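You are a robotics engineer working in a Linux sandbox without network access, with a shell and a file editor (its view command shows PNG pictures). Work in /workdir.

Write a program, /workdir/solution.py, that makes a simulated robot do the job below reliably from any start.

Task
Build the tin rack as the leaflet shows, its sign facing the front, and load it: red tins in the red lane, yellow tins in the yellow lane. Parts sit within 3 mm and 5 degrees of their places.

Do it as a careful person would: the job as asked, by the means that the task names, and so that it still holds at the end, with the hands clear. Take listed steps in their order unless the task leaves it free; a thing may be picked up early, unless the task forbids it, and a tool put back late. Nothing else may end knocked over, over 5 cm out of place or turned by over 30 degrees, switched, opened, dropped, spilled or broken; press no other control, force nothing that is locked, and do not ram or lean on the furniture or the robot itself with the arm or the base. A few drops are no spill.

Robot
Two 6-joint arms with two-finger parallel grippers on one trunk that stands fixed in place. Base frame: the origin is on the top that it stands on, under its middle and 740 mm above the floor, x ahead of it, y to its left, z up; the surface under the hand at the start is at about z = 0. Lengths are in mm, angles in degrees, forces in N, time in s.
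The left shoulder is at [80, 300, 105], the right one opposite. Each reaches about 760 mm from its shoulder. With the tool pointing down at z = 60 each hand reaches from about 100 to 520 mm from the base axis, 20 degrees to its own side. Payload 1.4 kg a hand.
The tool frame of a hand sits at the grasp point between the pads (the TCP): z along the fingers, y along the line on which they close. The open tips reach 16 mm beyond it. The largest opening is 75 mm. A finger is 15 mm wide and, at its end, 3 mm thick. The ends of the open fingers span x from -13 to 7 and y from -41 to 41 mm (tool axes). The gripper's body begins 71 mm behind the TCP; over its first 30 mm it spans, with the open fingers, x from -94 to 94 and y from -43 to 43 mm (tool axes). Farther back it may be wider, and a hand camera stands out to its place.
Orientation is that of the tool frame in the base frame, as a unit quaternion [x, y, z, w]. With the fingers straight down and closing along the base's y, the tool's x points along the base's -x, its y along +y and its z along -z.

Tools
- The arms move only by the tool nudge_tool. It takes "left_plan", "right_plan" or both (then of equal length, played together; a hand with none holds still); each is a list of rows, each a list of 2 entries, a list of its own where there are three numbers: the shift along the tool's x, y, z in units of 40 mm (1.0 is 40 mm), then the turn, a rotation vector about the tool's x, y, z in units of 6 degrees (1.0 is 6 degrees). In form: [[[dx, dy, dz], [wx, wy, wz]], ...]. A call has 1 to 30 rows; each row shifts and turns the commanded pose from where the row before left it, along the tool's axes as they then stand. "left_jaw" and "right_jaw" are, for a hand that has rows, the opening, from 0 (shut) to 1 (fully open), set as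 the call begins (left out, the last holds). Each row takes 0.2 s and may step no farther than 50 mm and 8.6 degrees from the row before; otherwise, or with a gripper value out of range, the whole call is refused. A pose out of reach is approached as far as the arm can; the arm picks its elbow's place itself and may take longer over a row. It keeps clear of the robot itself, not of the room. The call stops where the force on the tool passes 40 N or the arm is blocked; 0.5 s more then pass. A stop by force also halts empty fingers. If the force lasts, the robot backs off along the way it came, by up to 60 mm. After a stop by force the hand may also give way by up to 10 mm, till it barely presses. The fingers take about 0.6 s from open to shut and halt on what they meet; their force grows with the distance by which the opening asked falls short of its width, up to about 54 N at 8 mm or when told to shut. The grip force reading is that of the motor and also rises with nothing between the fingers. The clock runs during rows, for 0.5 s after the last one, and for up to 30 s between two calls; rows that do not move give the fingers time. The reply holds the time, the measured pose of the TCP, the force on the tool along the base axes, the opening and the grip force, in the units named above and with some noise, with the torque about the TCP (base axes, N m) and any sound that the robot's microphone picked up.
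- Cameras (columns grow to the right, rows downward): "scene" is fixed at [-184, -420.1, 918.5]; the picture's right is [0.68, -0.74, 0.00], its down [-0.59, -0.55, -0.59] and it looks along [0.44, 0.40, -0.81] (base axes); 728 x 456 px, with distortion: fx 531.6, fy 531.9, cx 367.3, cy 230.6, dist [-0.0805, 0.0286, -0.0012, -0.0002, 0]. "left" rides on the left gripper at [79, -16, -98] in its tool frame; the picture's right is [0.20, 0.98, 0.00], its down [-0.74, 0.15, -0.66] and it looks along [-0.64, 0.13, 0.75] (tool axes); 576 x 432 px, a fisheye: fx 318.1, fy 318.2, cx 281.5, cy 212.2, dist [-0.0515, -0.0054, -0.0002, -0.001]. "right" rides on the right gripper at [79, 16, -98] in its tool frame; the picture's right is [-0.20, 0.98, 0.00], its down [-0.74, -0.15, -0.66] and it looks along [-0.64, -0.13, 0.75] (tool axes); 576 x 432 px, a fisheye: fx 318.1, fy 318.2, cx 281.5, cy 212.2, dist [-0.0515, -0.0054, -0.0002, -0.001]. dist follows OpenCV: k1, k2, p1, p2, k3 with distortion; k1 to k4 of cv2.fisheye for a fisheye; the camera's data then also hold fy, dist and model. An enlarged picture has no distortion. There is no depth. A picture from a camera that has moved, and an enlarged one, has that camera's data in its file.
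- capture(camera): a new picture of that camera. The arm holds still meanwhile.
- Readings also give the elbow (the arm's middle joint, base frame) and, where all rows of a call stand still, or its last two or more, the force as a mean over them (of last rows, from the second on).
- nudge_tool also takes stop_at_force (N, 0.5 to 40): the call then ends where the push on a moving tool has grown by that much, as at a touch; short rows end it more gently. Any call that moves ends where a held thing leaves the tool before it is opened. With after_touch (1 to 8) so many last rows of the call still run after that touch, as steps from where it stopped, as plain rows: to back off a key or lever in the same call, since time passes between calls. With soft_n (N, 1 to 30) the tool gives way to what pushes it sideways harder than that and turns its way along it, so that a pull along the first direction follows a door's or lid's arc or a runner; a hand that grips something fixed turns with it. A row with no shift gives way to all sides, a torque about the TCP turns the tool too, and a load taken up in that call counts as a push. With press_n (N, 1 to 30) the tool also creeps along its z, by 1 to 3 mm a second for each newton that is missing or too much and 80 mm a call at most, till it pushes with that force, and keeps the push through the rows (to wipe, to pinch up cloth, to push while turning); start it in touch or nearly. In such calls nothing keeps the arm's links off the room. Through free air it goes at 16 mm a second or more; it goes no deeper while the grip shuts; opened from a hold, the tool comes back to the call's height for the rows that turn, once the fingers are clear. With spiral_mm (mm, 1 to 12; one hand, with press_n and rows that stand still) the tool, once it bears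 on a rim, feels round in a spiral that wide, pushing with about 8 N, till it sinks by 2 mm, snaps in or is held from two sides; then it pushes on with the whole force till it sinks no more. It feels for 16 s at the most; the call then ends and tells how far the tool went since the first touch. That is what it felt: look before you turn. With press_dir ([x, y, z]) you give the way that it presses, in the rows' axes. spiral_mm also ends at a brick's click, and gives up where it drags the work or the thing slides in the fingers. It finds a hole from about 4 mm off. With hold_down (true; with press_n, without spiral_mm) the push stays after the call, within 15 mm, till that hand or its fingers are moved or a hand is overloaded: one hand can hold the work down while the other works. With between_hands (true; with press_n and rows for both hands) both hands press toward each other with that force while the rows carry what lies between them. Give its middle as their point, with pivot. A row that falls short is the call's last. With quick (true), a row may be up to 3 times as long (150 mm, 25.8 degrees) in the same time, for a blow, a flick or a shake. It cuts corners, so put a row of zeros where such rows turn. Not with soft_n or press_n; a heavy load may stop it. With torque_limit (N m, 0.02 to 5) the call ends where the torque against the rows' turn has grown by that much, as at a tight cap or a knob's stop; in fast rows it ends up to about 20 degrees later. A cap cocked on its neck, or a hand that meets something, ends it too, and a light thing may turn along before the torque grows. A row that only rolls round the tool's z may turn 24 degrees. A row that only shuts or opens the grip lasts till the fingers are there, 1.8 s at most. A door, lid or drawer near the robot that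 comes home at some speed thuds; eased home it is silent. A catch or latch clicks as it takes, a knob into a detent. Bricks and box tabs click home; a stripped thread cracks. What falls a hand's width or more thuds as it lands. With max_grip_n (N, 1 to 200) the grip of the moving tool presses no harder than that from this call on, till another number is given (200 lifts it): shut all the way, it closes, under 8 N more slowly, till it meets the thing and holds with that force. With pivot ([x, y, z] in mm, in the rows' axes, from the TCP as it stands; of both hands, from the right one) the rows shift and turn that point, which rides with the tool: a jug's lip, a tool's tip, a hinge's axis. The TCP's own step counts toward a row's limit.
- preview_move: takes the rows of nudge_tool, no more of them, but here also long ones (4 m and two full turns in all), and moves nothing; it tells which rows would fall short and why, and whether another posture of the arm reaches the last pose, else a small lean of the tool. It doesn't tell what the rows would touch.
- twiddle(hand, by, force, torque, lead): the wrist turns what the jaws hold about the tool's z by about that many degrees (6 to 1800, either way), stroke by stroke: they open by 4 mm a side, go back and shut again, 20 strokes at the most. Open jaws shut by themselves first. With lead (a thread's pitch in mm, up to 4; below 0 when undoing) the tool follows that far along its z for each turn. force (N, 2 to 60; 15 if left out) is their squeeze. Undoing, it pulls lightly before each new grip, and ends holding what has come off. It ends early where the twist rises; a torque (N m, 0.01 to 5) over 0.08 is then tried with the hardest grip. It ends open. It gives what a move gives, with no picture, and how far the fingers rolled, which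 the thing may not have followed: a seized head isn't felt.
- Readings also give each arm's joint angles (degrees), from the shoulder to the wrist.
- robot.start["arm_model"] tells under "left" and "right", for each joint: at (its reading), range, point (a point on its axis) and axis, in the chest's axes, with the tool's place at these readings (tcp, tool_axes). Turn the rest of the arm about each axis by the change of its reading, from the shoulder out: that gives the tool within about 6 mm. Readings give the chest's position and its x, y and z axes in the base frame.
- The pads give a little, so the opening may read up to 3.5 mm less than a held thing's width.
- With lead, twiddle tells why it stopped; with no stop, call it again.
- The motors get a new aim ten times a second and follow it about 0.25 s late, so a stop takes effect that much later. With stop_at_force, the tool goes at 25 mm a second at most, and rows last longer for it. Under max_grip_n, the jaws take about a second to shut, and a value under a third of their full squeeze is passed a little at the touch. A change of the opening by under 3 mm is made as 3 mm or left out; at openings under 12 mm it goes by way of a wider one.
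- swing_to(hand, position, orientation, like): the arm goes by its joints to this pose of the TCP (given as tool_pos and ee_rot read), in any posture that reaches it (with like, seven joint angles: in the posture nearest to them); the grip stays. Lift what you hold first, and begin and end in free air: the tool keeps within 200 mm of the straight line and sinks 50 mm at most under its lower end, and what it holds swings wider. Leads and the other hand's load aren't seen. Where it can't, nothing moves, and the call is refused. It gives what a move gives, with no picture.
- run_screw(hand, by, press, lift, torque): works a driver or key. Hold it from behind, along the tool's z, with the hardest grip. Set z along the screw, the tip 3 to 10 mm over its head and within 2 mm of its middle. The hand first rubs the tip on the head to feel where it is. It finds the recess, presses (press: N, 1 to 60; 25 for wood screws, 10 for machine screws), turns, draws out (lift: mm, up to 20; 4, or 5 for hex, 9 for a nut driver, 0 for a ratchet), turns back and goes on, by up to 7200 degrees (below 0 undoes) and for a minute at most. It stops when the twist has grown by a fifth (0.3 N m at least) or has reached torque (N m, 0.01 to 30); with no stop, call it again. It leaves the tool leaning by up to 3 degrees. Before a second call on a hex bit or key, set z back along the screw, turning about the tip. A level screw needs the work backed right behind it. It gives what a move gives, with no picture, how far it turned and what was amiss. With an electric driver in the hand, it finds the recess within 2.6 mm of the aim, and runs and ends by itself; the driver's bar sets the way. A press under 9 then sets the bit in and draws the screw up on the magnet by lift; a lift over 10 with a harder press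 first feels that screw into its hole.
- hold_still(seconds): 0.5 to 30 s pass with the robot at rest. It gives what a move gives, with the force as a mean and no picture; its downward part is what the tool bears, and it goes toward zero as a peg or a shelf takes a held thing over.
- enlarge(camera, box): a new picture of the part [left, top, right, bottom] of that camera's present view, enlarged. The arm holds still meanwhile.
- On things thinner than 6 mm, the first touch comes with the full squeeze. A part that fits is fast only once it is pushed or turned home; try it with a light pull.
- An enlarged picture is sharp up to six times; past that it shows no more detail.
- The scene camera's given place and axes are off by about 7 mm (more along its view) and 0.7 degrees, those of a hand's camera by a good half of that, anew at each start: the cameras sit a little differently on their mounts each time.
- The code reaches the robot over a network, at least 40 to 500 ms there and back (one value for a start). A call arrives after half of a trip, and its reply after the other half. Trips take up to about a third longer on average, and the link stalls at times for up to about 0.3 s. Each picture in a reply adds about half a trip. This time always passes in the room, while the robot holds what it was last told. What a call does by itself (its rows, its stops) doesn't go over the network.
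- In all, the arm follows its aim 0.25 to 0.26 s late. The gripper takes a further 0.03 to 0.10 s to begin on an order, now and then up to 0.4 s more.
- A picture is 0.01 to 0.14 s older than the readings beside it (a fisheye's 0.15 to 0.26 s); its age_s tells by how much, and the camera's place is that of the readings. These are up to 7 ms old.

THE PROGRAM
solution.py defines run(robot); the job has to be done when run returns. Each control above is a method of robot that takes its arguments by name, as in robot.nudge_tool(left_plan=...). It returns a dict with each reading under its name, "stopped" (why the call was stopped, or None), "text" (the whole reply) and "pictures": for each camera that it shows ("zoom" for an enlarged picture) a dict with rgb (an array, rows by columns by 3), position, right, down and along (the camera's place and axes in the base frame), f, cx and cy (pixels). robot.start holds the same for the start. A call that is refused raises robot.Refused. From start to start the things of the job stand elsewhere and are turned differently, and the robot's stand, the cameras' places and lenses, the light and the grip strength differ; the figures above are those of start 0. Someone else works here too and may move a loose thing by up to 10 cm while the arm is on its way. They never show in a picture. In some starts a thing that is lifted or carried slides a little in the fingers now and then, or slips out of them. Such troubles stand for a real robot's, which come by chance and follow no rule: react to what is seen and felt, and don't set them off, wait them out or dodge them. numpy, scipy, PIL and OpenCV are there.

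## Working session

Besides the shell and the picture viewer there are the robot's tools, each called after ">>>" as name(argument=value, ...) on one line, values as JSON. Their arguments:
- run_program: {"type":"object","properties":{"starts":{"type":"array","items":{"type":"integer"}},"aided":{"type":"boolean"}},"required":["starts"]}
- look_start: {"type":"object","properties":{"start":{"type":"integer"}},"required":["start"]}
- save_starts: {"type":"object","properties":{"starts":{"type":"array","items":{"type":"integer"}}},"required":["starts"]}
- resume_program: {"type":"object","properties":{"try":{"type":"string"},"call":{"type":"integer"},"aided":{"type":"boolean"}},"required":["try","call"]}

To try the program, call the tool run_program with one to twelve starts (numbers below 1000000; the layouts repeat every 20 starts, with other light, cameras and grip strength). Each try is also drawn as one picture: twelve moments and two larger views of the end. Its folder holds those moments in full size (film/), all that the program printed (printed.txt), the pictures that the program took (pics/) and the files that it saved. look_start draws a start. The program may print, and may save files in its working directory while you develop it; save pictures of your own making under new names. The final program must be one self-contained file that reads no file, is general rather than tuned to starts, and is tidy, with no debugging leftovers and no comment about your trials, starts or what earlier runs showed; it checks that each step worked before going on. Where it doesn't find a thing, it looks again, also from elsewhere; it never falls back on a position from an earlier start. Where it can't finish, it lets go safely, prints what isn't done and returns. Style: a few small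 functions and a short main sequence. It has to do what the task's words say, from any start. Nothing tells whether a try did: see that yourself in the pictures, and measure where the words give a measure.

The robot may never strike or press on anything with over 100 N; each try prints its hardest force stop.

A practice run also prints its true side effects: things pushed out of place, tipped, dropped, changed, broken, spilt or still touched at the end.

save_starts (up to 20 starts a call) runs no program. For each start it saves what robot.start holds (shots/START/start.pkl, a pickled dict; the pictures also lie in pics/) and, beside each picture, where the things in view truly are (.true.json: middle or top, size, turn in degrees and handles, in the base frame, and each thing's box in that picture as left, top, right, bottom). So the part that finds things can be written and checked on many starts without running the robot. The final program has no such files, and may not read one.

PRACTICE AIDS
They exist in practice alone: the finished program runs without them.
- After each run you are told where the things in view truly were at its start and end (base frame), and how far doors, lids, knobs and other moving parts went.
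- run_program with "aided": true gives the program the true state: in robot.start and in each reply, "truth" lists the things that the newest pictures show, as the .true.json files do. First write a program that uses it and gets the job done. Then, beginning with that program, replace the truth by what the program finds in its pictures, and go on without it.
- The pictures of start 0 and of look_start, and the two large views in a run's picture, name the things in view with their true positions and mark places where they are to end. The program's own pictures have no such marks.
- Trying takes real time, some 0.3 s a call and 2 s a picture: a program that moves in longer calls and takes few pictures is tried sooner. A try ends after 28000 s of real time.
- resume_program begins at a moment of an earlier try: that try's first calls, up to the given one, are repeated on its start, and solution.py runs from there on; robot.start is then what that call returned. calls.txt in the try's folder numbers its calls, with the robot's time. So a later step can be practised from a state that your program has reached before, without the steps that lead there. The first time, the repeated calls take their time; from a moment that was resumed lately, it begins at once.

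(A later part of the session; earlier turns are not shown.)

>>> run_program(starts=[73,74,75,76,77,78,79,80,87,88,89,90])

```text
start 73: the program ran to its end; ended at 855 s after 559 calls; force stops 0; side effects: none; picture: runs/041_start73/film.png
truly, at the start (base frame, mm): tin rack base middle [269.0, 31.0, 11.0], turned -87.0 degrees; lane wall middle [297.0, 422.0, 51.0], turned -94.0 degrees; lane wall middle [294.0, 376.0, 51.0], turned -94.0 degrees; lane wall middle [291.0, 331.0, 51.0], turned -94.0 degrees; cross bar middle [288.0, 285.0, 27.0], turned -4.0 degrees; cross bar middle [285.0, 239.0, 27.0], turned -4.0 degrees; lane ramp middle [298.0, -335.0, 25.0], turned -91.0 degrees; lane ramp middle [234.0, -488.0, 16.0], turned -108.0 degrees; tomato paste tin middle [213.0, -153.0, 36.0], turned -92.0 degrees; tomato paste tin middle [301.0, -154.0, 36.0], turned -92.0 degrees; tomato paste tin middle [389.0, -156.0, 36.0], turned -92.0 degrees; chilli paste tin middle [211.0, -253.0, 36.0], turned -92.0 degrees; chilli paste tin middle [299.0, -254.0, 36.0], turned -91.0 degrees; chilli paste tin middle [387.0, -256.0, 36.0], turned -92.0 degrees; rack sign middle [282.0, 193.0, 27.0], turned -4.0 degrees; tin board middle [299.0, -267.0, 9.0], turned -91.0 degrees
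truly, at the end (base frame, mm): tin rack base middle [269.0, 31.0, 11.0], turned -87.0 degrees; lane wall middle [283.0, -49.0, 54.0], turned -87.0 degrees; lane wall middle [278.0, 31.0, 54.0], turned -87.0 degrees; lane wall middle [274.0, 111.0, 54.0], turned -87.0 degrees; cross bar middle [370.0, 36.0, 85.0], turned -87.0 degrees; cross bar middle [186.0, 25.0, 61.0], turned -87.0 degrees; lane ramp middle [273.0, 71.0, 31.0], turned -87.0 degrees; lane ramp middle [277.0, -10.0, 31.0], turned -87.0 degrees; tomato paste tin middle [318.0, 75.0, 70.0], turned 3.0 degrees; tomato paste tin middle [266.0, 71.0, 65.0], turned 3.0 degrees; tomato paste tin middle [213.0, 67.0, 59.0], turned 3.0 degrees; chilli paste tin middle [323.0, -5.0, 71.0], turned 3.0 degrees; chilli paste tin middle [270.0, -8.0, 65.0], turned 3.0 degrees; chilli paste tin middle [218.0, -12.0, 59.0], turned 3.0 degrees; rack sign middle [157.0, 24.0, 29.0], turned -87.0 degrees; tin board middle [299.0, -267.0, 9.0], turned -91.0 degrees
done, real 1184

start 74: the program ran to its end; ended at 1884 s after 1246 calls; force stops 0; side effects: none; picture: runs/041_start74/film.png
truly, at the start (base frame, mm): tin rack base middle [359.0, -20.0, 11.0], turned -87.0 degrees; lane wall middle [332.0, 381.0, 51.0], turned -97.0 degrees; lane wall middle [327.0, 335.0, 51.0], turned -97.0 degrees; lane wall middle [321.0, 289.0, 51.0], turned -97.0 degrees; cross bar middle [316.0, 244.0, 27.0], turned -7.0 degrees; cross bar middle [310.0, 198.0, 27.0], turned -7.0 degrees; lane ramp middle [605.0, -347.0, 16.0], turned 63.0 degrees; lane ramp middle [292.0, -474.0, 25.0], turned 84.0 degrees; tomato paste tin middle [230.0, -244.0, 36.0], turned -76.0 degrees; tomato paste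 tin middle [317.0, -233.0, 36.0], turned -76.0 degrees; tomato paste tin middle [404.0, -221.0, 36.0], turned -76.0 degrees; chilli paste tin middle [243.0, -344.0, 36.0], turned -76.0 degrees; chilli paste tin middle [330.0, -332.0, 36.0], turned -76.0 degrees; chilli paste tin middle [417.0, -320.0, 36.0], turned -76.0 degrees; rack sign middle [305.0, 152.0, 27.0], turned -7.0 degrees; plywood parts board middle [318.0, 266.0, 15.0], turned -97.0 degrees
truly, at the end (base frame, mm): tin rack base middle [359.0, -20.0, 11.0], turned -87.0 degrees; lane wall middle [373.0, -100.0, 54.0], turned -87.0 degrees; lane wall middle [368.0, -19.0, 54.0], turned -87.0 degrees; lane wall middle [364.0, 60.0, 54.0], turned -87.0 degrees; cross bar middle [460.0, -14.0, 85.0], turned -87.0 degrees; cross bar middle [276.0, -25.0, 61.0], turned -87.0 degrees; lane ramp middle [368.0, -59.0, 31.0], turned -87.0 degrees; lane ramp middle [363.0, 20.0, 31.0], turned -87.0 degrees; tomato paste tin middle [408.0, 23.0, 70.0], turned 3.0 degrees; tomato paste tin middle [356.0, 20.0, 65.0], turned 3.0 degrees; tomato paste tin middle [303.0, 18.0, 59.0], turned 3.0 degrees; chilli paste tin middle [413.0, -55.0, 70.0], turned 3.0 degrees; chilli paste tin middle [360.0, -59.0, 65.0], turned 3.0 degrees; chilli paste tin middle [308.0, -63.0, 59.0], turned 3.0 degrees; rack sign middle [248.0, -27.0, 29.0], turned -87.0 degrees; plywood parts board middle [319.0, 268.0, 15.0], turned -97.0 degrees
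  step 4 call 413 the wall doesn't go in
  step 4 call 517 the wall has turned in the fingers
  step 4 call 678 the wall doesn't go in
  step 4 call 842 the wall doesn't go in
done, real 2213

start 75: the program ran to its end; ended at 849 s after 541 calls; force stops 0; side effects: none; picture: runs/041_start75/film.png
truly, at the start (base frame, mm): tin rack base middle [295.0, 28.0, 11.0], turned 5.0 degrees; lane wall middle [345.0, 425.0, 51.0], turned -90.0 degrees; lane wall middle [345.0, 379.0, 51.0], turned -90.0 degrees; lane wall middle [345.0, 333.0, 51.0], turned -90.0 degrees; cross bar middle [345.0, 287.0, 27.0], turned 0.0 degrees; cross bar middle [345.0, 241.0, 27.0], turned 0.0 degrees; lane ramp middle [345.0, -338.0, 25.0], turned -90.0 degrees; lane ramp middle [469.0, -447.0, 23.0], turned -30.0 degrees; tomato paste tin middle [257.0, -157.0, 36.0], turned -105.0 degrees; tomato paste tin middle [345.0, -157.0, 36.0], turned -106.0 degrees; tomato paste tin middle [433.0, -157.0, 36.0], turned -106.0 degrees; chilli paste tin middle [257.0, -257.0, 36.0], turned -105.0 degrees; chilli paste tin middle [345.0, -257.0, 36.0], turned -105.0 degrees; chilli paste tin middle [433.0, -257.0, 36.0], turned -106.0 degrees; rack sign middle [345.0, 195.0, 27.0], turned 0.0 degrees; plywood parts board middle [345.0, 310.0, 15.0], turned -90.0 degrees
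truly, at the end (base frame, mm): tin rack base middle [303.0, 42.0, 11.0], turned -89.0 degrees; lane wall middle [313.0, -38.0, 54.0], turned -89.0 degrees; lane wall middle [313.0, 42.0, 54.0], turned -89.0 degrees; lane wall middle [312.0, 122.0, 54.0], turned -89.0 degrees; cross bar middle [405.0, 43.0, 85.0], turned -90.0 degrees; cross bar middle [220.0, 41.0, 61.0], turned -90.0 degrees; lane ramp middle [309.0, 82.0, 31.0], turned -89.0 degrees; lane ramp middle [309.0, 2.0, 31.0], turned -89.0 degrees; tomato paste tin middle [355.0, 84.0, 71.0], turned 1.0 degrees; tomato paste tin middle [302.0, 83.0, 65.0], turned 1.0 degrees; tomato paste tin middle [250.0, 83.0, 59.0], turned 1.0 degrees; chilli paste tin middle [356.0, 5.0, 70.0], turned 0.0 degrees; chilli paste tin middle [303.0, 4.0, 65.0], turned 0.0 degrees; chilli paste tin middle [250.0, 3.0, 59.0], turned 0.0 degrees; rack sign middle [192.0, 41.0, 29.0], turned -89.0 degrees; plywood parts board middle [345.0, 310.0, 15.0], turned -90.0 degrees
done, real 1098

start 76: the program ran to its end; ended at 791 s after 578 calls; force stops 0; side effects: none; picture: runs/041_start76/film.png
truly, at the start (base frame, mm): tin rack base middle [319.0, 102.0, 11.0], turned -86.0 degrees; lane wall middle [309.0, 519.0, 51.0], turned -81.0 degrees; lane wall middle [316.0, 473.0, 51.0], turned -81.0 degrees; lane wall middle [324.0, 428.0, 51.0], turned -81.0 degrees; cross bar middle [331.0, 382.0, 27.0], turned 9.0 degrees; cross bar middle [338.0, 337.0, 27.0], turned 9.0 degrees; lane ramp middle [339.0, -251.0, 25.0], turned -89.0 degrees; lane ramp middle [270.0, -366.0, 22.0], turned -136.0 degrees; tomato paste tin middle [248.0, -72.0, 36.0], turned -84.0 degrees; tomato paste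 tin middle [335.0, -70.0, 36.0], turned -84.0 degrees; tomato paste tin middle [423.0, -69.0, 36.0], turned -84.0 degrees; chilli paste tin middle [249.0, -172.0, 36.0], turned -84.0 degrees; chilli paste tin middle [337.0, -170.0, 36.0], turned -83.0 degrees; chilli paste tin middle [425.0, -169.0, 36.0], turned -84.0 degrees; rack sign middle [345.0, 291.0, 27.0], turned 9.0 degrees; plywood parts board middle [327.0, 405.0, 15.0], turned -81.0 degrees
truly, at the end (base frame, mm): tin rack base middle [319.0, 102.0, 11.0], turned -86.0 degrees; lane wall middle [333.0, 23.0, 54.0], turned -86.0 degrees; lane wall middle [328.0, 103.0, 54.0], turned -86.0 degrees; lane wall middle [323.0, 182.0, 54.0], turned -86.0 degrees; cross bar middle [420.0, 109.0, 85.0], turned -86.0 degrees; cross bar middle [236.0, 96.0, 61.0], turned -86.0 degrees; lane ramp middle [323.0, 142.0, 31.0], turned -87.0 degrees; lane ramp middle [328.0, 62.0, 31.0], turned -86.0 degrees; tomato paste tin middle [369.0, 145.0, 70.0], turned 4.0 degrees; tomato paste tin middle [316.0, 142.0, 65.0], turned 4.0 degrees; tomato paste tin middle [263.0, 137.0, 59.0], turned 4.0 degrees; chilli paste tin middle [373.0, 68.0, 70.0], turned 4.0 degrees; chilli paste tin middle [321.0, 63.0, 65.0], turned 4.0 degrees; chilli paste tin middle [268.0, 59.0, 59.0], turned 4.0 degrees; rack sign middle [208.0, 94.0, 29.0], turned -86.0 degrees; plywood parts board middle [327.0, 406.0, 15.0], turned -81.0 degrees
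  step 9 call 394 the red tin has turned in the fingers
done, real 1146

start 77: the program ran to its end; ended at 929 s after 651 calls; force stops 0; side effects: none; picture: runs/041_start77/film.png
truly, at the start (base frame, mm): tin rack base middle [350.0, 41.0, 11.0], turned -96.0 degrees; lane wall middle [306.0, 429.0, 51.0], turned -87.0 degrees; lane wall middle [308.0, 383.0, 51.0], turned -87.0 degrees; lane wall middle [310.0, 337.0, 51.0], turned -87.0 degrees; cross bar middle [312.0, 291.0, 27.0], turned 3.0 degrees; cross bar middle [314.0, 245.0, 27.0], turned 3.0 degrees; lane ramp middle [250.0, -404.0, 25.0], turned -156.0 degrees; lane ramp middle [354.0, -453.0, 23.0], turned 165.0 degrees; tomato paste tin middle [226.0, -168.0, 36.0], turned -79.0 degrees; tomato paste tin middle [314.0, -163.0, 36.0], turned -79.0 degrees; tomato paste tin middle [402.0, -158.0, 36.0], turned -79.0 degrees; chilli paste tin middle [232.0, -268.0, 36.0], turned -79.0 degrees; chilli paste tin middle [320.0, -263.0, 36.0], turned -78.0 degrees; chilli paste tin middle [408.0, -257.0, 36.0], turned -80.0 degrees; rack sign middle [317.0, 199.0, 27.0], turned 3.0 degrees; tin board middle [321.0, -276.0, 9.0], turned -87.0 degrees
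truly, at the end (base frame, mm): tin rack base middle [349.0, 41.0, 11.0], turned -96.0 degrees; lane wall middle [350.0, -40.0, 54.0], turned -96.0 degrees; lane wall middle [359.0, 40.0, 54.0], turned -96.0 degrees; lane wall middle [368.0, 119.0, 54.0], turned -96.0 degrees; cross bar middle [451.0, 30.0, 85.0], turned 84.0 degrees; cross bar middle [267.0, 50.0, 61.0], turned -96.0 degrees; lane ramp middle [360.0, 80.0, 31.0], turned -97.0 degrees; lane ramp middle [351.0, 0.0, 31.0], turned -96.0 degrees; tomato paste tin middle [406.0, 75.0, 70.0], turned -6.0 degrees; tomato paste tin middle [353.0, 81.0, 65.0], turned -6.0 degrees; tomato paste tin middle [301.0, 86.0, 59.0], turned -6.0 degrees; chilli paste tin middle [397.0, -2.0, 70.0], turned -6.0 degrees; chilli paste tin middle [344.0, 2.0, 65.0], turned -6.0 degrees; chilli paste tin middle [292.0, 8.0, 59.0], turned -6.0 degrees; rack sign middle [239.0, 52.0, 29.0], turned -96.0 degrees; tin board middle [321.0, -276.0, 9.0], turned -87.0 degrees
  step 4 call 324 the wall doesn't go in
done, real 1246

start 78: the program ran to its end; ended at 816 s after 558 calls; force stops 0; side effects: none; picture: runs/041_start78/film.png
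truly, at the start (base frame, mm): tin rack base middle [349.0, 35.0, 11.0], turned -82.0 degrees; lane wall middle [345.0, 425.0, 51.0], turned -90.0 degrees; lane wall middle [345.0, 379.0, 51.0], turned -90.0 degrees; lane wall middle [345.0, 333.0, 51.0], turned -90.0 degrees; cross bar middle [345.0, 287.0, 27.0], turned 0.0 degrees; cross bar middle [345.0, 241.0, 27.0], turned 0.0 degrees; lane ramp middle [334.0, -355.0, 25.0], turned -90.0 degrees; lane ramp middle [460.0, -455.0, 23.0], turned 66.0 degrees; tomato paste tin middle [244.0, -174.0, 36.0], turned -101.0 degrees; tomato paste tin middle [332.0, -174.0, 36.0], turned -101.0 degrees; tomato paste tin middle [420.0, -173.0, 36.0], turned -101.0 degrees; chilli paste tin middle [245.0, -274.0, 36.0], turned -101.0 degrees; chilli paste tin middle [333.0, -274.0, 36.0], turned -101.0 degrees; chilli paste tin middle [421.0, -273.0, 36.0], turned -102.0 degrees; rack sign middle [345.0, 195.0, 27.0], turned 0.0 degrees; plywood parts board middle [345.0, 310.0, 15.0], turned -90.0 degrees
truly, at the end (base frame, mm): tin rack base middle [349.0, 35.0, 11.0], turned -82.0 degrees; lane wall middle [369.0, -43.0, 54.0], turned -82.0 degrees; lane wall middle [358.0, 36.0, 54.0], turned -82.0 degrees; lane wall middle [347.0, 115.0, 54.0], turned -82.0 degrees; cross bar middle [450.0, 49.0, 85.0], turned -82.0 degrees; cross bar middle [267.0, 23.0, 61.0], turned -82.0 degrees; lane ramp middle [361.0, -4.0, 31.0], turned -82.0 degrees; lane ramp middle [350.0, 75.0, 31.0], turned -82.0 degrees; tomato paste tin middle [395.0, 83.0, 70.0], turned 8.0 degrees; tomato paste tin middle [343.0, 75.0, 65.0], turned 8.0 degrees; tomato paste tin middle [290.0, 67.0, 59.0], turned 8.0 degrees; chilli paste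 tin middle [406.0, 3.0, 70.0], turned 8.0 degrees; chilli paste tin middle [353.0, -4.0, 65.0], turned 8.0 degrees; chilli paste tin middle [301.0, -10.0, 59.0], turned 8.0 degrees; rack sign middle [239.0, 19.0, 29.0], turned -82.0 degrees; plywood parts board middle [345.0, 310.0, 15.0], turned -90.0 degrees
done, real 1114

start 79: the program ran to its end; ended at 768 s after 577 calls; force stops 0; side effects: none; picture: runs/041_start79/film.png
truly, at the start (base frame, mm): tin rack base middle [330.0, 139.0, 11.0], turned -89.0 degrees; lane wall middle [307.0, 524.0, 51.0], turned -95.0 degrees; lane wall middle [303.0, 478.0, 51.0], turned -95.0 degrees; lane wall middle [299.0, 432.0, 51.0], turned -95.0 degrees; cross bar middle [296.0, 386.0, 27.0], turned -5.0 degrees; cross bar middle [292.0, 340.0, 27.0], turned -5.0 degrees; lane ramp middle [322.0, -233.0, 25.0], turned -97.0 degrees; lane ramp middle [386.0, -351.0, 23.0], turned 40.0 degrees; tomato paste tin middle [256.0, -43.0, 36.0], turned -104.0 degrees; tomato paste tin middle [343.0, -53.0, 36.0], turned -104.0 degrees; tomato paste tin middle [431.0, -63.0, 36.0], turned -104.0 degrees; chilli paste tin middle [244.0, -142.0, 36.0], turned -104.0 degrees; chilli paste tin middle [332.0, -152.0, 36.0], turned -103.0 degrees; chilli paste tin middle [419.0, -163.0, 36.0], turned -104.0 degrees; rack sign middle [288.0, 295.0, 27.0], turned -5.0 degrees; tin board middle [330.0, -165.0, 9.0], turned -97.0 degrees
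truly, at the end (base frame, mm): tin rack base middle [330.0, 139.0, 11.0], turned -89.0 degrees; lane wall middle [341.0, 59.0, 54.0], turned -89.0 degrees; lane wall middle [340.0, 139.0, 54.0], turned -89.0 degrees; lane wall middle [339.0, 219.0, 54.0], turned -89.0 degrees; cross bar middle [432.0, 140.0, 85.0], turned -89.0 degrees; cross bar middle [247.0, 138.0, 61.0], turned -89.0 degrees; lane ramp middle [336.0, 179.0, 31.0], turned -89.0 degrees; lane ramp middle [337.0, 99.0, 31.0], turned -89.0 degrees; tomato paste tin middle [382.0, 178.0, 70.0], turned 1.0 degrees; tomato paste tin middle [329.0, 179.0, 65.0], turned 1.0 degrees; tomato paste tin middle [276.0, 177.0, 59.0], turned 1.0 degrees; chilli paste tin middle [383.0, 102.0, 70.0], turned 1.0 degrees; chilli paste tin middle [330.0, 100.0, 65.0], turned 1.0 degrees; chilli paste tin middle [277.0, 99.0, 59.0], turned 1.0 degrees; rack sign middle [219.0, 138.0, 29.0], turned -89.0 degrees; tin board middle [330.0, -165.0, 9.0], turned -97.0 degrees
done, real 1076

start 80: the program ran to its end; ended at 839 s after 574 calls; force stops 0; side effects: none; picture: runs/041_start80/film.png
truly, at the start (base frame, mm): tin rack base middle [318.0, 66.0, 11.0], turned -94.0 degrees; lane wall middle [310.0, 468.0, 51.0], turned -99.0 degrees; lane wall middle [303.0, 423.0, 51.0], turned -99.0 degrees; lane wall middle [296.0, 377.0, 51.0], turned -99.0 degrees; cross bar middle [289.0, 332.0, 27.0], turned -9.0 degrees; cross bar middle [282.0, 286.0, 27.0], turned -9.0 degrees; lane ramp middle [279.0, -310.0, 25.0], turned 80.0 degrees; lane ramp middle [317.0, -409.0, 25.0], turned 47.0 degrees; tomato paste tin middle [255.0, -119.0, 36.0], turned -101.0 degrees; tomato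 paste tin middle [341.0, -137.0, 36.0], turned -101.0 degrees; tomato paste tin middle [428.0, -155.0, 36.0], turned -101.0 degrees; chilli paste tin middle [235.0, -217.0, 36.0], turned -101.0 degrees; chilli paste tin middle [321.0, -235.0, 36.0], turned -101.0 degrees; chilli paste tin middle [407.0, -253.0, 36.0], turned -101.0 degrees; rack sign middle [275.0, 241.0, 27.0], turned -9.0 degrees; tin board middle [318.0, -248.0, 9.0], turned -102.0 degrees
truly, at the end (base frame, mm): tin rack base middle [318.0, 66.0, 11.0], turned -94.0 degrees; lane wall middle [322.0, -16.0, 54.0], turned -94.0 degrees; lane wall middle [328.0, 64.0, 54.0], turned -94.0 degrees; lane wall middle [334.0, 144.0, 54.0], turned -94.0 degrees; cross bar middle [420.0, 57.0, 85.0], turned 86.0 degrees; cross bar middle [236.0, 71.0, 61.0], turned -94.0 degrees; lane ramp middle [328.0, 104.0, 31.0], turned -94.0 degrees; lane ramp middle [322.0, 25.0, 31.0], turned -94.0 degrees; tomato paste tin middle [374.0, 102.0, 71.0], turned -4.0 degrees; tomato paste tin middle [321.0, 106.0, 65.0], turned -4.0 degrees; tomato paste tin middle [269.0, 110.0, 59.0], turned -4.0 degrees; chilli paste tin middle [368.0, 21.0, 71.0], turned -4.0 degrees; chilli paste tin middle [315.0, 27.0, 65.0], turned -4.0 degrees; chilli paste tin middle [263.0, 30.0, 59.0], turned -4.0 degrees; rack sign middle [206.0, 73.0, 29.0], turned -94.0 degrees; tin board middle [318.0, -248.0, 9.0], turned -102.0 degrees
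  step 1 call 112 there is no clear way
  step 1 call 124 there is no clear way
done, real 1115

start 87: the program ran to its end; ended at 1258 s after 672 calls; force stops 0; side effects: none; picture: runs/041_start87/film.png
truly, at the start (base frame, mm): tin rack base middle [339.0, 28.0, 11.0], turned 104.0 degrees; lane wall middle [307.0, 433.0, 51.0], turned -91.0 degrees; lane wall middle [307.0, 387.0, 51.0], turned -91.0 degrees; lane wall middle [306.0, 341.0, 51.0], turned -91.0 degrees; cross bar middle [305.0, 295.0, 27.0], turned -1.0 degrees; cross bar middle [304.0, 249.0, 27.0], turned -1.0 degrees; lane ramp middle [381.0, -493.0, 16.0], turned 59.0 degrees; lane ramp middle [348.0, -356.0, 25.0], turned 97.0 degrees; tomato paste tin middle [257.0, -157.0, 36.0], turned -89.0 degrees; tomato paste tin middle [345.0, -157.0, 36.0], turned -90.0 degrees; tomato paste tin middle [433.0, -157.0, 36.0], turned -90.0 degrees; chilli paste tin middle [257.0, -257.0, 36.0], turned -89.0 degrees; chilli paste tin middle [345.0, -257.0, 36.0], turned -89.0 degrees; chilli paste tin middle [433.0, -257.0, 36.0], turned -90.0 degrees; rack sign middle [303.0, 203.0, 27.0], turned -1.0 degrees; tin board middle [345.0, -270.0, 9.0], turned -90.0 degrees
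truly, at the end (base frame, mm): tin rack base middle [287.0, 16.0, 11.0], turned -78.0 degrees; lane wall middle [312.0, -61.0, 54.0], turned -78.0 degrees; lane wall middle [296.0, 18.0, 54.0], turned -78.0 degrees; lane wall middle [280.0, 96.0, 54.0], turned -78.0 degrees; cross bar middle [386.0, 36.0, 85.0], turned -78.0 degrees; cross bar middle [206.0, -2.0, 61.0], turned -78.0 degrees; lane ramp middle [301.0, -23.0, 31.0], turned -79.0 degrees; lane ramp middle [285.0, 56.0, 31.0], turned -79.0 degrees; tomato paste tin middle [329.0, 67.0, 70.0], turned 12.0 degrees; tomato paste tin middle [278.0, 55.0, 65.0], turned 12.0 degrees; tomato paste tin middle [226.0, 44.0, 59.0], turned 12.0 degrees; chilli paste tin middle [345.0, -12.0, 70.0], turned 12.0 degrees; chilli paste tin middle [294.0, -23.0, 65.0], turned 12.0 degrees; chilli paste tin middle [242.0, -33.0, 59.0], turned 12.0 degrees; rack sign middle [177.0, -7.0, 29.0], turned -78.0 degrees; tin board middle [345.0, -270.0, 9.0], turned -90.0 degrees
done, real 1501

start 88: the program ran to its end; ended at 1009 s after 582 calls; force stops 0; side effects: none; picture: runs/041_start88/film.png
truly, at the start (base frame, mm): tin rack base middle [284.0, 118.0, 11.0], turned -84.0 degrees; lane wall middle [292.0, 523.0, 51.0], turned -88.0 degrees; lane wall middle [293.0, 477.0, 51.0], turned -88.0 degrees; lane wall middle [295.0, 431.0, 51.0], turned -88.0 degrees; cross bar middle [296.0, 385.0, 27.0], turned 2.0 degrees; cross bar middle [298.0, 339.0, 27.0], turned 2.0 degrees; lane ramp middle [551.0, -302.0, 16.0], turned 11.0 degrees; lane ramp middle [267.0, -355.0, 22.0], turned 47.0 degrees; tomato paste tin middle [188.0, -63.0, 36.0], turned -84.0 degrees; tomato paste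 tin middle [276.0, -60.0, 36.0], turned -85.0 degrees; tomato paste tin middle [364.0, -56.0, 36.0], turned -85.0 degrees; chilli paste tin middle [192.0, -163.0, 36.0], turned -84.0 degrees; chilli paste tin middle [280.0, -160.0, 36.0], turned -84.0 degrees; chilli paste tin middle [368.0, -156.0, 36.0], turned -85.0 degrees; rack sign middle [299.0, 293.0, 27.0], turned 2.0 degrees; plywood parts board middle [296.0, 408.0, 15.0], turned -88.0 degrees
truly, at the end (base frame, mm): tin rack base middle [284.0, 118.0, 11.0], turned -84.0 degrees; lane wall middle [301.0, 40.0, 54.0], turned -84.0 degrees; lane wall middle [293.0, 120.0, 54.0], turned -84.0 degrees; lane wall middle [285.0, 199.0, 54.0], turned -84.0 degrees; cross bar middle [385.0, 129.0, 85.0], turned -84.0 degrees; cross bar middle [201.0, 110.0, 61.0], turned -84.0 degrees; lane ramp middle [294.0, 79.0, 31.0], turned -84.0 degrees; lane ramp middle [287.0, 158.0, 31.0], turned -84.0 degrees; tomato paste tin middle [332.0, 163.0, 70.0], turned 6.0 degrees; tomato paste tin middle [279.0, 157.0, 65.0], turned 6.0 degrees; tomato paste tin middle [227.0, 152.0, 59.0], turned 6.0 degrees; chilli paste tin middle [339.0, 86.0, 70.0], turned 6.0 degrees; chilli paste tin middle [287.0, 80.0, 65.0], turned 6.0 degrees; chilli paste tin middle [235.0, 73.0, 59.0], turned 6.0 degrees; rack sign middle [173.0, 107.0, 29.0], turned -84.0 degrees; plywood parts board middle [296.0, 408.0, 15.0], turned -88.0 degrees
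  step 0 call 88 stopped in row 7 (right hand): the held thing left the tool; the commanded pose is now the measured one
done, real 1290

start 89: the program ran to its end; ended at 810 s after 585 calls; force stops 0; side effects: none; picture: runs/041_start89/film.png
truly, at the start (base frame, mm): tin rack base middle [338.0, 67.0, 11.0], turned -95.0 degrees; lane wall middle [340.0, 483.0, 51.0], turned -91.0 degrees; lane wall middle [339.0, 437.0, 51.0], turned -91.0 degrees; lane wall middle [339.0, 391.0, 51.0], turned -91.0 degrees; cross bar middle [338.0, 345.0, 27.0], turned -1.0 degrees; cross bar middle [337.0, 299.0, 27.0], turned -1.0 degrees; lane ramp middle [356.0, -312.0, 25.0], turned 88.0 degrees; lane ramp middle [538.0, -351.0, 21.0], turned 84.0 degrees; tomato paste tin middle [241.0, -102.0, 36.0], turned -103.0 degrees; tomato paste tin middle [329.0, -102.0, 36.0], turned -103.0 degrees; tomato paste tin middle [417.0, -103.0, 36.0], turned -103.0 degrees; chilli paste tin middle [241.0, -202.0, 36.0], turned -103.0 degrees; chilli paste tin middle [329.0, -202.0, 36.0], turned -103.0 degrees; chilli paste tin middle [417.0, -203.0, 36.0], turned -104.0 degrees; rack sign middle [337.0, 253.0, 27.0], turned -1.0 degrees; plywood parts board middle [338.0, 368.0, 15.0], turned -91.0 degrees
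truly, at the end (base frame, mm): tin rack base middle [338.0, 67.0, 11.0], turned -95.0 degrees; lane wall middle [341.0, -14.0, 54.0], turned -95.0 degrees; lane wall middle [348.0, 66.0, 54.0], turned -95.0 degrees; lane wall middle [355.0, 145.0, 54.0], turned -95.0 degrees; cross bar middle [440.0, 58.0, 85.0], turned -95.0 degrees; cross bar middle [255.0, 74.0, 61.0], turned -95.0 degrees; lane ramp middle [341.0, 26.0, 31.0], turned -95.0 degrees; lane ramp middle [348.0, 106.0, 31.0], turned -95.0 degrees; tomato paste tin middle [394.0, 103.0, 70.0], turned -5.0 degrees; tomato paste tin middle [341.0, 106.0, 65.0], turned -5.0 degrees; tomato paste tin middle [288.0, 109.0, 59.0], turned -5.0 degrees; chilli paste tin middle [387.0, 24.0, 70.0], turned -5.0 degrees; chilli paste tin middle [334.0, 27.0, 65.0], turned -5.0 degrees; chilli paste tin middle [282.0, 33.0, 59.0], turned -5.0 degrees; rack sign middle [227.0, 77.0, 29.0], turned -95.0 degrees; plywood parts board middle [338.0, 368.0, 15.0], turned -91.0 degrees
done, real 1172

start 90: the program ran to its end; ended at 1204 s after 849 calls; force stops 0; side effects: none; picture: runs/041_start90/film.png
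truly, at the start (base frame, mm): tin rack base middle [323.0, 0.0, 11.0], turned -83.0 degrees; lane wall middle [342.0, 420.0, 51.0], turned -89.0 degrees; lane wall middle [343.0, 374.0, 51.0], turned -89.0 degrees; lane wall middle [344.0, 328.0, 51.0], turned -89.0 degrees; cross bar middle [344.0, 282.0, 27.0], turned 1.0 degrees; cross bar middle [345.0, 236.0, 27.0], turned 1.0 degrees; lane ramp middle [314.0, -375.0, 25.0], turned -95.0 degrees; lane ramp middle [346.0, -490.0, 22.0], turned 172.0 degrees; tomato paste tin middle [241.0, -187.0, 36.0], turned -100.0 degrees; tomato paste tin middle [329.0, -194.0, 36.0], turned -100.0 degrees; tomato paste tin middle [416.0, -201.0, 36.0], turned -100.0 degrees; chilli paste tin middle [233.0, -287.0, 36.0], turned -100.0 degrees; chilli paste tin middle [321.0, -294.0, 36.0], turned -100.0 degrees; chilli paste tin middle [408.0, -301.0, 36.0], turned -101.0 degrees; rack sign middle [346.0, 190.0, 27.0], turned 1.0 degrees; plywood parts board middle [344.0, 305.0, 15.0], turned -89.0 degrees
truly, at the end (base frame, mm): tin rack base middle [323.0, 0.0, 11.0], turned -83.0 degrees; lane wall middle [343.0, -78.0, 54.0], turned -83.0 degrees; lane wall middle [333.0, 2.0, 54.0], turned -83.0 degrees; lane wall middle [322.0, 81.0, 54.0], turned -83.0 degrees; cross bar middle [424.0, 13.0, 85.0], turned -82.0 degrees; cross bar middle [241.0, -10.0, 61.0], turned -83.0 degrees; lane ramp middle [324.0, 41.0, 31.0], turned -83.0 degrees; lane ramp middle [334.0, -39.0, 31.0], turned -83.0 degrees; tomato paste tin middle [370.0, 48.0, 70.0], turned 7.0 degrees; tomato paste tin middle [317.0, 40.0, 65.0], turned 7.0 degrees; tomato paste tin middle [265.0, 33.0, 59.0], turned 7.0 degrees; chilli paste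 tin middle [380.0, -31.0, 71.0], turned 7.0 degrees; chilli paste tin middle [328.0, -39.0, 65.0], turned 7.0 degrees; chilli paste tin middle [276.0, -47.0, 59.0], turned 7.0 degrees; rack sign middle [213.0, -13.0, 29.0], turned -83.0 degrees; plywood parts board middle [344.0, 305.0, 15.0], turned -89.0 degrees
  step 4 call 306 the wall doesn't go in
  step 4 call 432 the wall doesn't go in
done, real 1561
```

```bash
cd /workdir; ls runs/041_start74 | grep -v "^[om][0-9]\|^ck_"; for s in 74 77 90; do D=runs/041_start$s; a=$(grep -n "== checkpoint 4 " $D/log.txt | cut -d: -f1); b=$(grep -n "== checkpoint 5 " $D/log.txt | cut -d: -f1); echo $s; sed -n "${a},${b}p" $D/log.txt | grep "^grip\|^entry\|^felt\|^seen\|MISHAP" | sed 's/ lean.*//; s/  */ /g' | tr '\n' ' ' | sed 's/entry/\n/g' | head -14 | cut -c1-190; done
```

```text
calls.txt
film
film.png
log.txt
pics
printed.txt
solution.py
74
grip wall 1.0 [ 5. 0. 42.46] [ 0.42 0. -0.91] [0. 1. 0.] [80. 9.5 13. 0. 0. 90. ] left 
 (0, 0) [ 5.2 -0.44 11.49 0.11 -4.07 0.25] felt [-5.52 -3.74 9.23 -1.25 -0.57 -0.43] 10.4 
 (1.5, 1.2) [ 7.15 0.28 13.61 -0.22 -4.2 -0.27] felt [ 5.95 0.48 12.71 -0.22 -4.22 -0.38] 20.4 
 (-1.5, -1.2) [ 3.72 -1.32 12.19 0.1 -3.88 0. ] felt [ 2.81 -3.78 12.47 -0.63 -4.23 -0.16] 20.2 
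 (1.5, -1.2) [ 6.51 -0.87 11.04 0.13 -3.98 -0.07] felt [-2.75 -3.58 9.62 -0.67 -0.8 -0.32] 11.1 
 (-1.5, 1.2) [ 3.45 1.35 10.34 -0.08 -3.75 0. ] felt [ 3.14 -0.72 10.19 -0.06 -4.28 -0.13] 18.0 
 (3.0, 2.4) [ 8.72 2.31 12.36 -0.01 -4.14 0.15] felt [-1.15 -2.17 9.51 -0.9 -0.66 -0.1 ] 10.8 
 (-3.0, -2.4) [ 2.4 -2.75 12.94 -0.22 -4.17 -0. ] felt [ 2.54 -4.82 12.93 -0.56 -4.32 -0.2 ] 20.9 
 (3.0, -2.4) [ 8.56 -2.97 12.5 -0.05 -4.53 0.04] felt [ 8.62 -4.03 15.39 -0.59 -4.77 -0.33] 24.1 
 (-3.0, 2.4) [ 1.24 3.25 9.4 0.27 -3.81 0.09] felt [-3.46 -1.59 9.73 -0.9 -1.53 -0.16] 12.6 MISHAP the wall doesn't go in 
 (0, 0) [ 5.1 0.21 10.87 0.22 -3.92 -0.03] felt [-3.7 -1.83 8.63 -0.63 -0.66 -0.33] 9.9 
 (1.5, 1.2) [ 8.31 -0.11 12.77 -0.32 -4.13 0.17] felt [-2.48 -1.07 9.08 -0.73 -0.55 -0.18] 10.1 
 (-1.5, -1.2) [ 3.36 -1.78 14.22 -0.46 -4.12 -0.12] felt [ 4.05 -3.55 13.13 -0.42 -4.34 -0.36] 21.1 
 (1.5, -1.2) [ 7.25 -1.25 14.51 -0.64 -4.2 -0.09] felt [ 6.31 -1.92 13.84 -0.24 -4.33 -0.36] 21.7 
77
grip wall 1.0 [ 5. 0. 41.55] [ 0.09 0. -1. ] [0. 1. 0.] [80. 9.5 13. 0. 0. 90. ] left 
 (0, 0) [ 4.93 0.63 12.37 -0.03 -3.97 -0.1 ] felt [ 0.74 -2.56 8.85 -0.48 -0.93 -0.46] 10.6 
 (1.5, 1.2) [ 6.46 0.94 12.63 -0.15 -3.97 0.1 ] felt [-1.49 -1.63 6.88 -0.84 -0.99 -0.13] 8.7 
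 (-1.5, -1.2) [ 3.14 -1.11 10.51 0.1 -4.1 -0.12] felt [ 0.18 -3. 8.84 -0.56 -0.8 -0.37] 10.3 
 (1.5, -1.2) [ 5.91 -0.71 10.53 0.13 -3.61 0.01] felt [ 7.21 -2.82 12.98 -0.66 -4.64 -0.13] 21.5 
 (-1.5, 1.2) [ 4.04 1.39 11.47 -0.08 -3.86 0.21] felt [-2.07 -1.95 8.64 -0.65 -1.31 -0.13] 11.1 
 (3.0, 2.4) [ 7.74 2.29 8.94 0.13 -3.76 0. ] felt [ 8.25 1.06 12.11 -0.45 -4.05 -0.13] 19.5 
 (-3.0, -2.4) [ 2.28 -1.78 11.42 0.04 -3.9 0.11] felt [ 1.09 -3.94 12.5 -0.64 -4.44 -0.26] 20.6 
 (3.0, -2.4) [ 8.16 -2.6 10.36 -0.07 -4.01 0.1 ] felt [ 8.2 -4.06 11.09 -0.39 -4.4 -0.38] 19.1 
 (-3.0, 2.4) [ 3.59 1.16 16.29 -0.44 -4.27 -0.28] felt [-3.1 1.05 11.44 -0.5 -4.86 0.15] 20.3 MISHAP the wall doesn't go in 
 (0, 0) [ 5.54 -1.26 9.75 0. -3.99 -0.06] felt [ 1.26 -0.01 -0.29 0.03 -0.17 -0.04] 0.0 seen [ 0.25 -0.13 -0.9 0.2 -0.08 -0.03] -0.7 
90
grip wall 1.0 [ 5. 0. 41.97] [ 0.17 0. -0.98] [0. 1. 0.] [80. 9.5 13. 0. 0. 90. ] left 
 (0, 0) [ 5.12 -0.34 11.93 0.16 -4. 0.02] felt [-4.88 -2.63 7.05 -1.01 -0.36 -0.36] 7.8 
 (1.5, 1.2) [ 6.99 1.58 11.85 0.11 -4.08 -0.05] felt [-0.87 -0.04 5.04 -0.49 -0.61 -0.1 ] 6.2 
 (-1.5, -1.2) [ 4.3 -1.38 11.56 -0.09 -3.97 -0.15] felt [-3.55 -1.49 7.2 -0.42 -1.43 -0.11] 9.8 
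 (1.5, -1.2) [ 6.24 -0.83 12.52 0.1 -4.04 0.13] felt [ 6.4 -2.45 11.88 -0.55 -4.37 0.11] 19.9 
 (-1.5, 1.2) [ 3.25 1.39 12.73 -0.13 -3.94 -0.24] felt [-2.24 -1.14 7.59 -0.44 -1.21 -0.24] 9.8 
 (3.0, 2.4) [ 7.85 2.74 11.57 0.3 -3.74 -0.11] felt [ 8.11 1.57 10.22 -0.46 -4.15 -0.35] 17.8 
 (-3.0, -2.4) [ 2.42 -2.42 10.84 -0.14 -4. -0.02] felt [ 1.96 -2.68 11.77 -0.39 -3.99 -0.14] 19.1 
 (3.0, -2.4) [ 8.54 -2.07 11.7 0.35 -3.78 0.02] felt [ 8.3 -2.93 11.67 -0.53 -4.2 0.01] 19.3 
 (-3.0, 2.4) [ 2.29 1.85 12.67 -0.17 -3.97 -0.04] felt [ 1.07 2.32 11.12 -0.4 -3.99 -0.26] 18.4 MISHAP the wall doesn't go in 
 (0, 0) [ 5.8 -0.29 13.38 0.02 -4.15 0.06] felt [-4.17 -1.82 6.59 -0.55 -0.2 -0.25] 7.0 
 (1.5, 1.2) [ 7.03 1.18 11.72 0.15 -4.16 0.1 ] felt [-2.18 -0.98 7.19 -0.77 -1.01 -0.41] 9.1 
 (-1.5, -1.2) [ 3.25 -0.68 11.07 0.08 -3.91 -0.01] felt [ 2.78 -2.58 11.56 -0.53 -4. -0.15] 18.9 
 (1.5, -1.2) [ 6.48 -1.06 13.7 0.01 -3.98 -0.13] felt [ 1.5 -2.09 6.3 -0.31 -0.02 -0.14] 6.3 
```

```bash
cd /workdir && cat cfg.txt && wc -l src/* && cat build.py
```

```text
{}
  105 src/a_geom.py
  186 src/b_shapes.py
  213 src/c_vision.py
  116 src/d_world.py
  192 src/e_arm.py
  123 src/f_plan.py
  176 src/g_look.py
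  302 src/h_grip.py
  260 src/i_job.py
 1673 total
import sys,glob,re
parts=sorted(f for f in glob.glob('/workdir/src/[a-x]_*.py'))
s=''.join(open(f).read() for f in parts)
open('/workdir/core.py','w').write(s)
if sys.argv[1:]==['final']:
    s=''.join(l for l in s.splitlines(True) if not re.match(r'\s*(if .*: )?log\(',l))
    assert not re.search(r'(?<![\w.])(log|trouble)\(',s)
else:
    for extra in sys.argv[1:]: s+='\n'+open(extra).read()
open('/workdir/solution.py','w').write(s)
```

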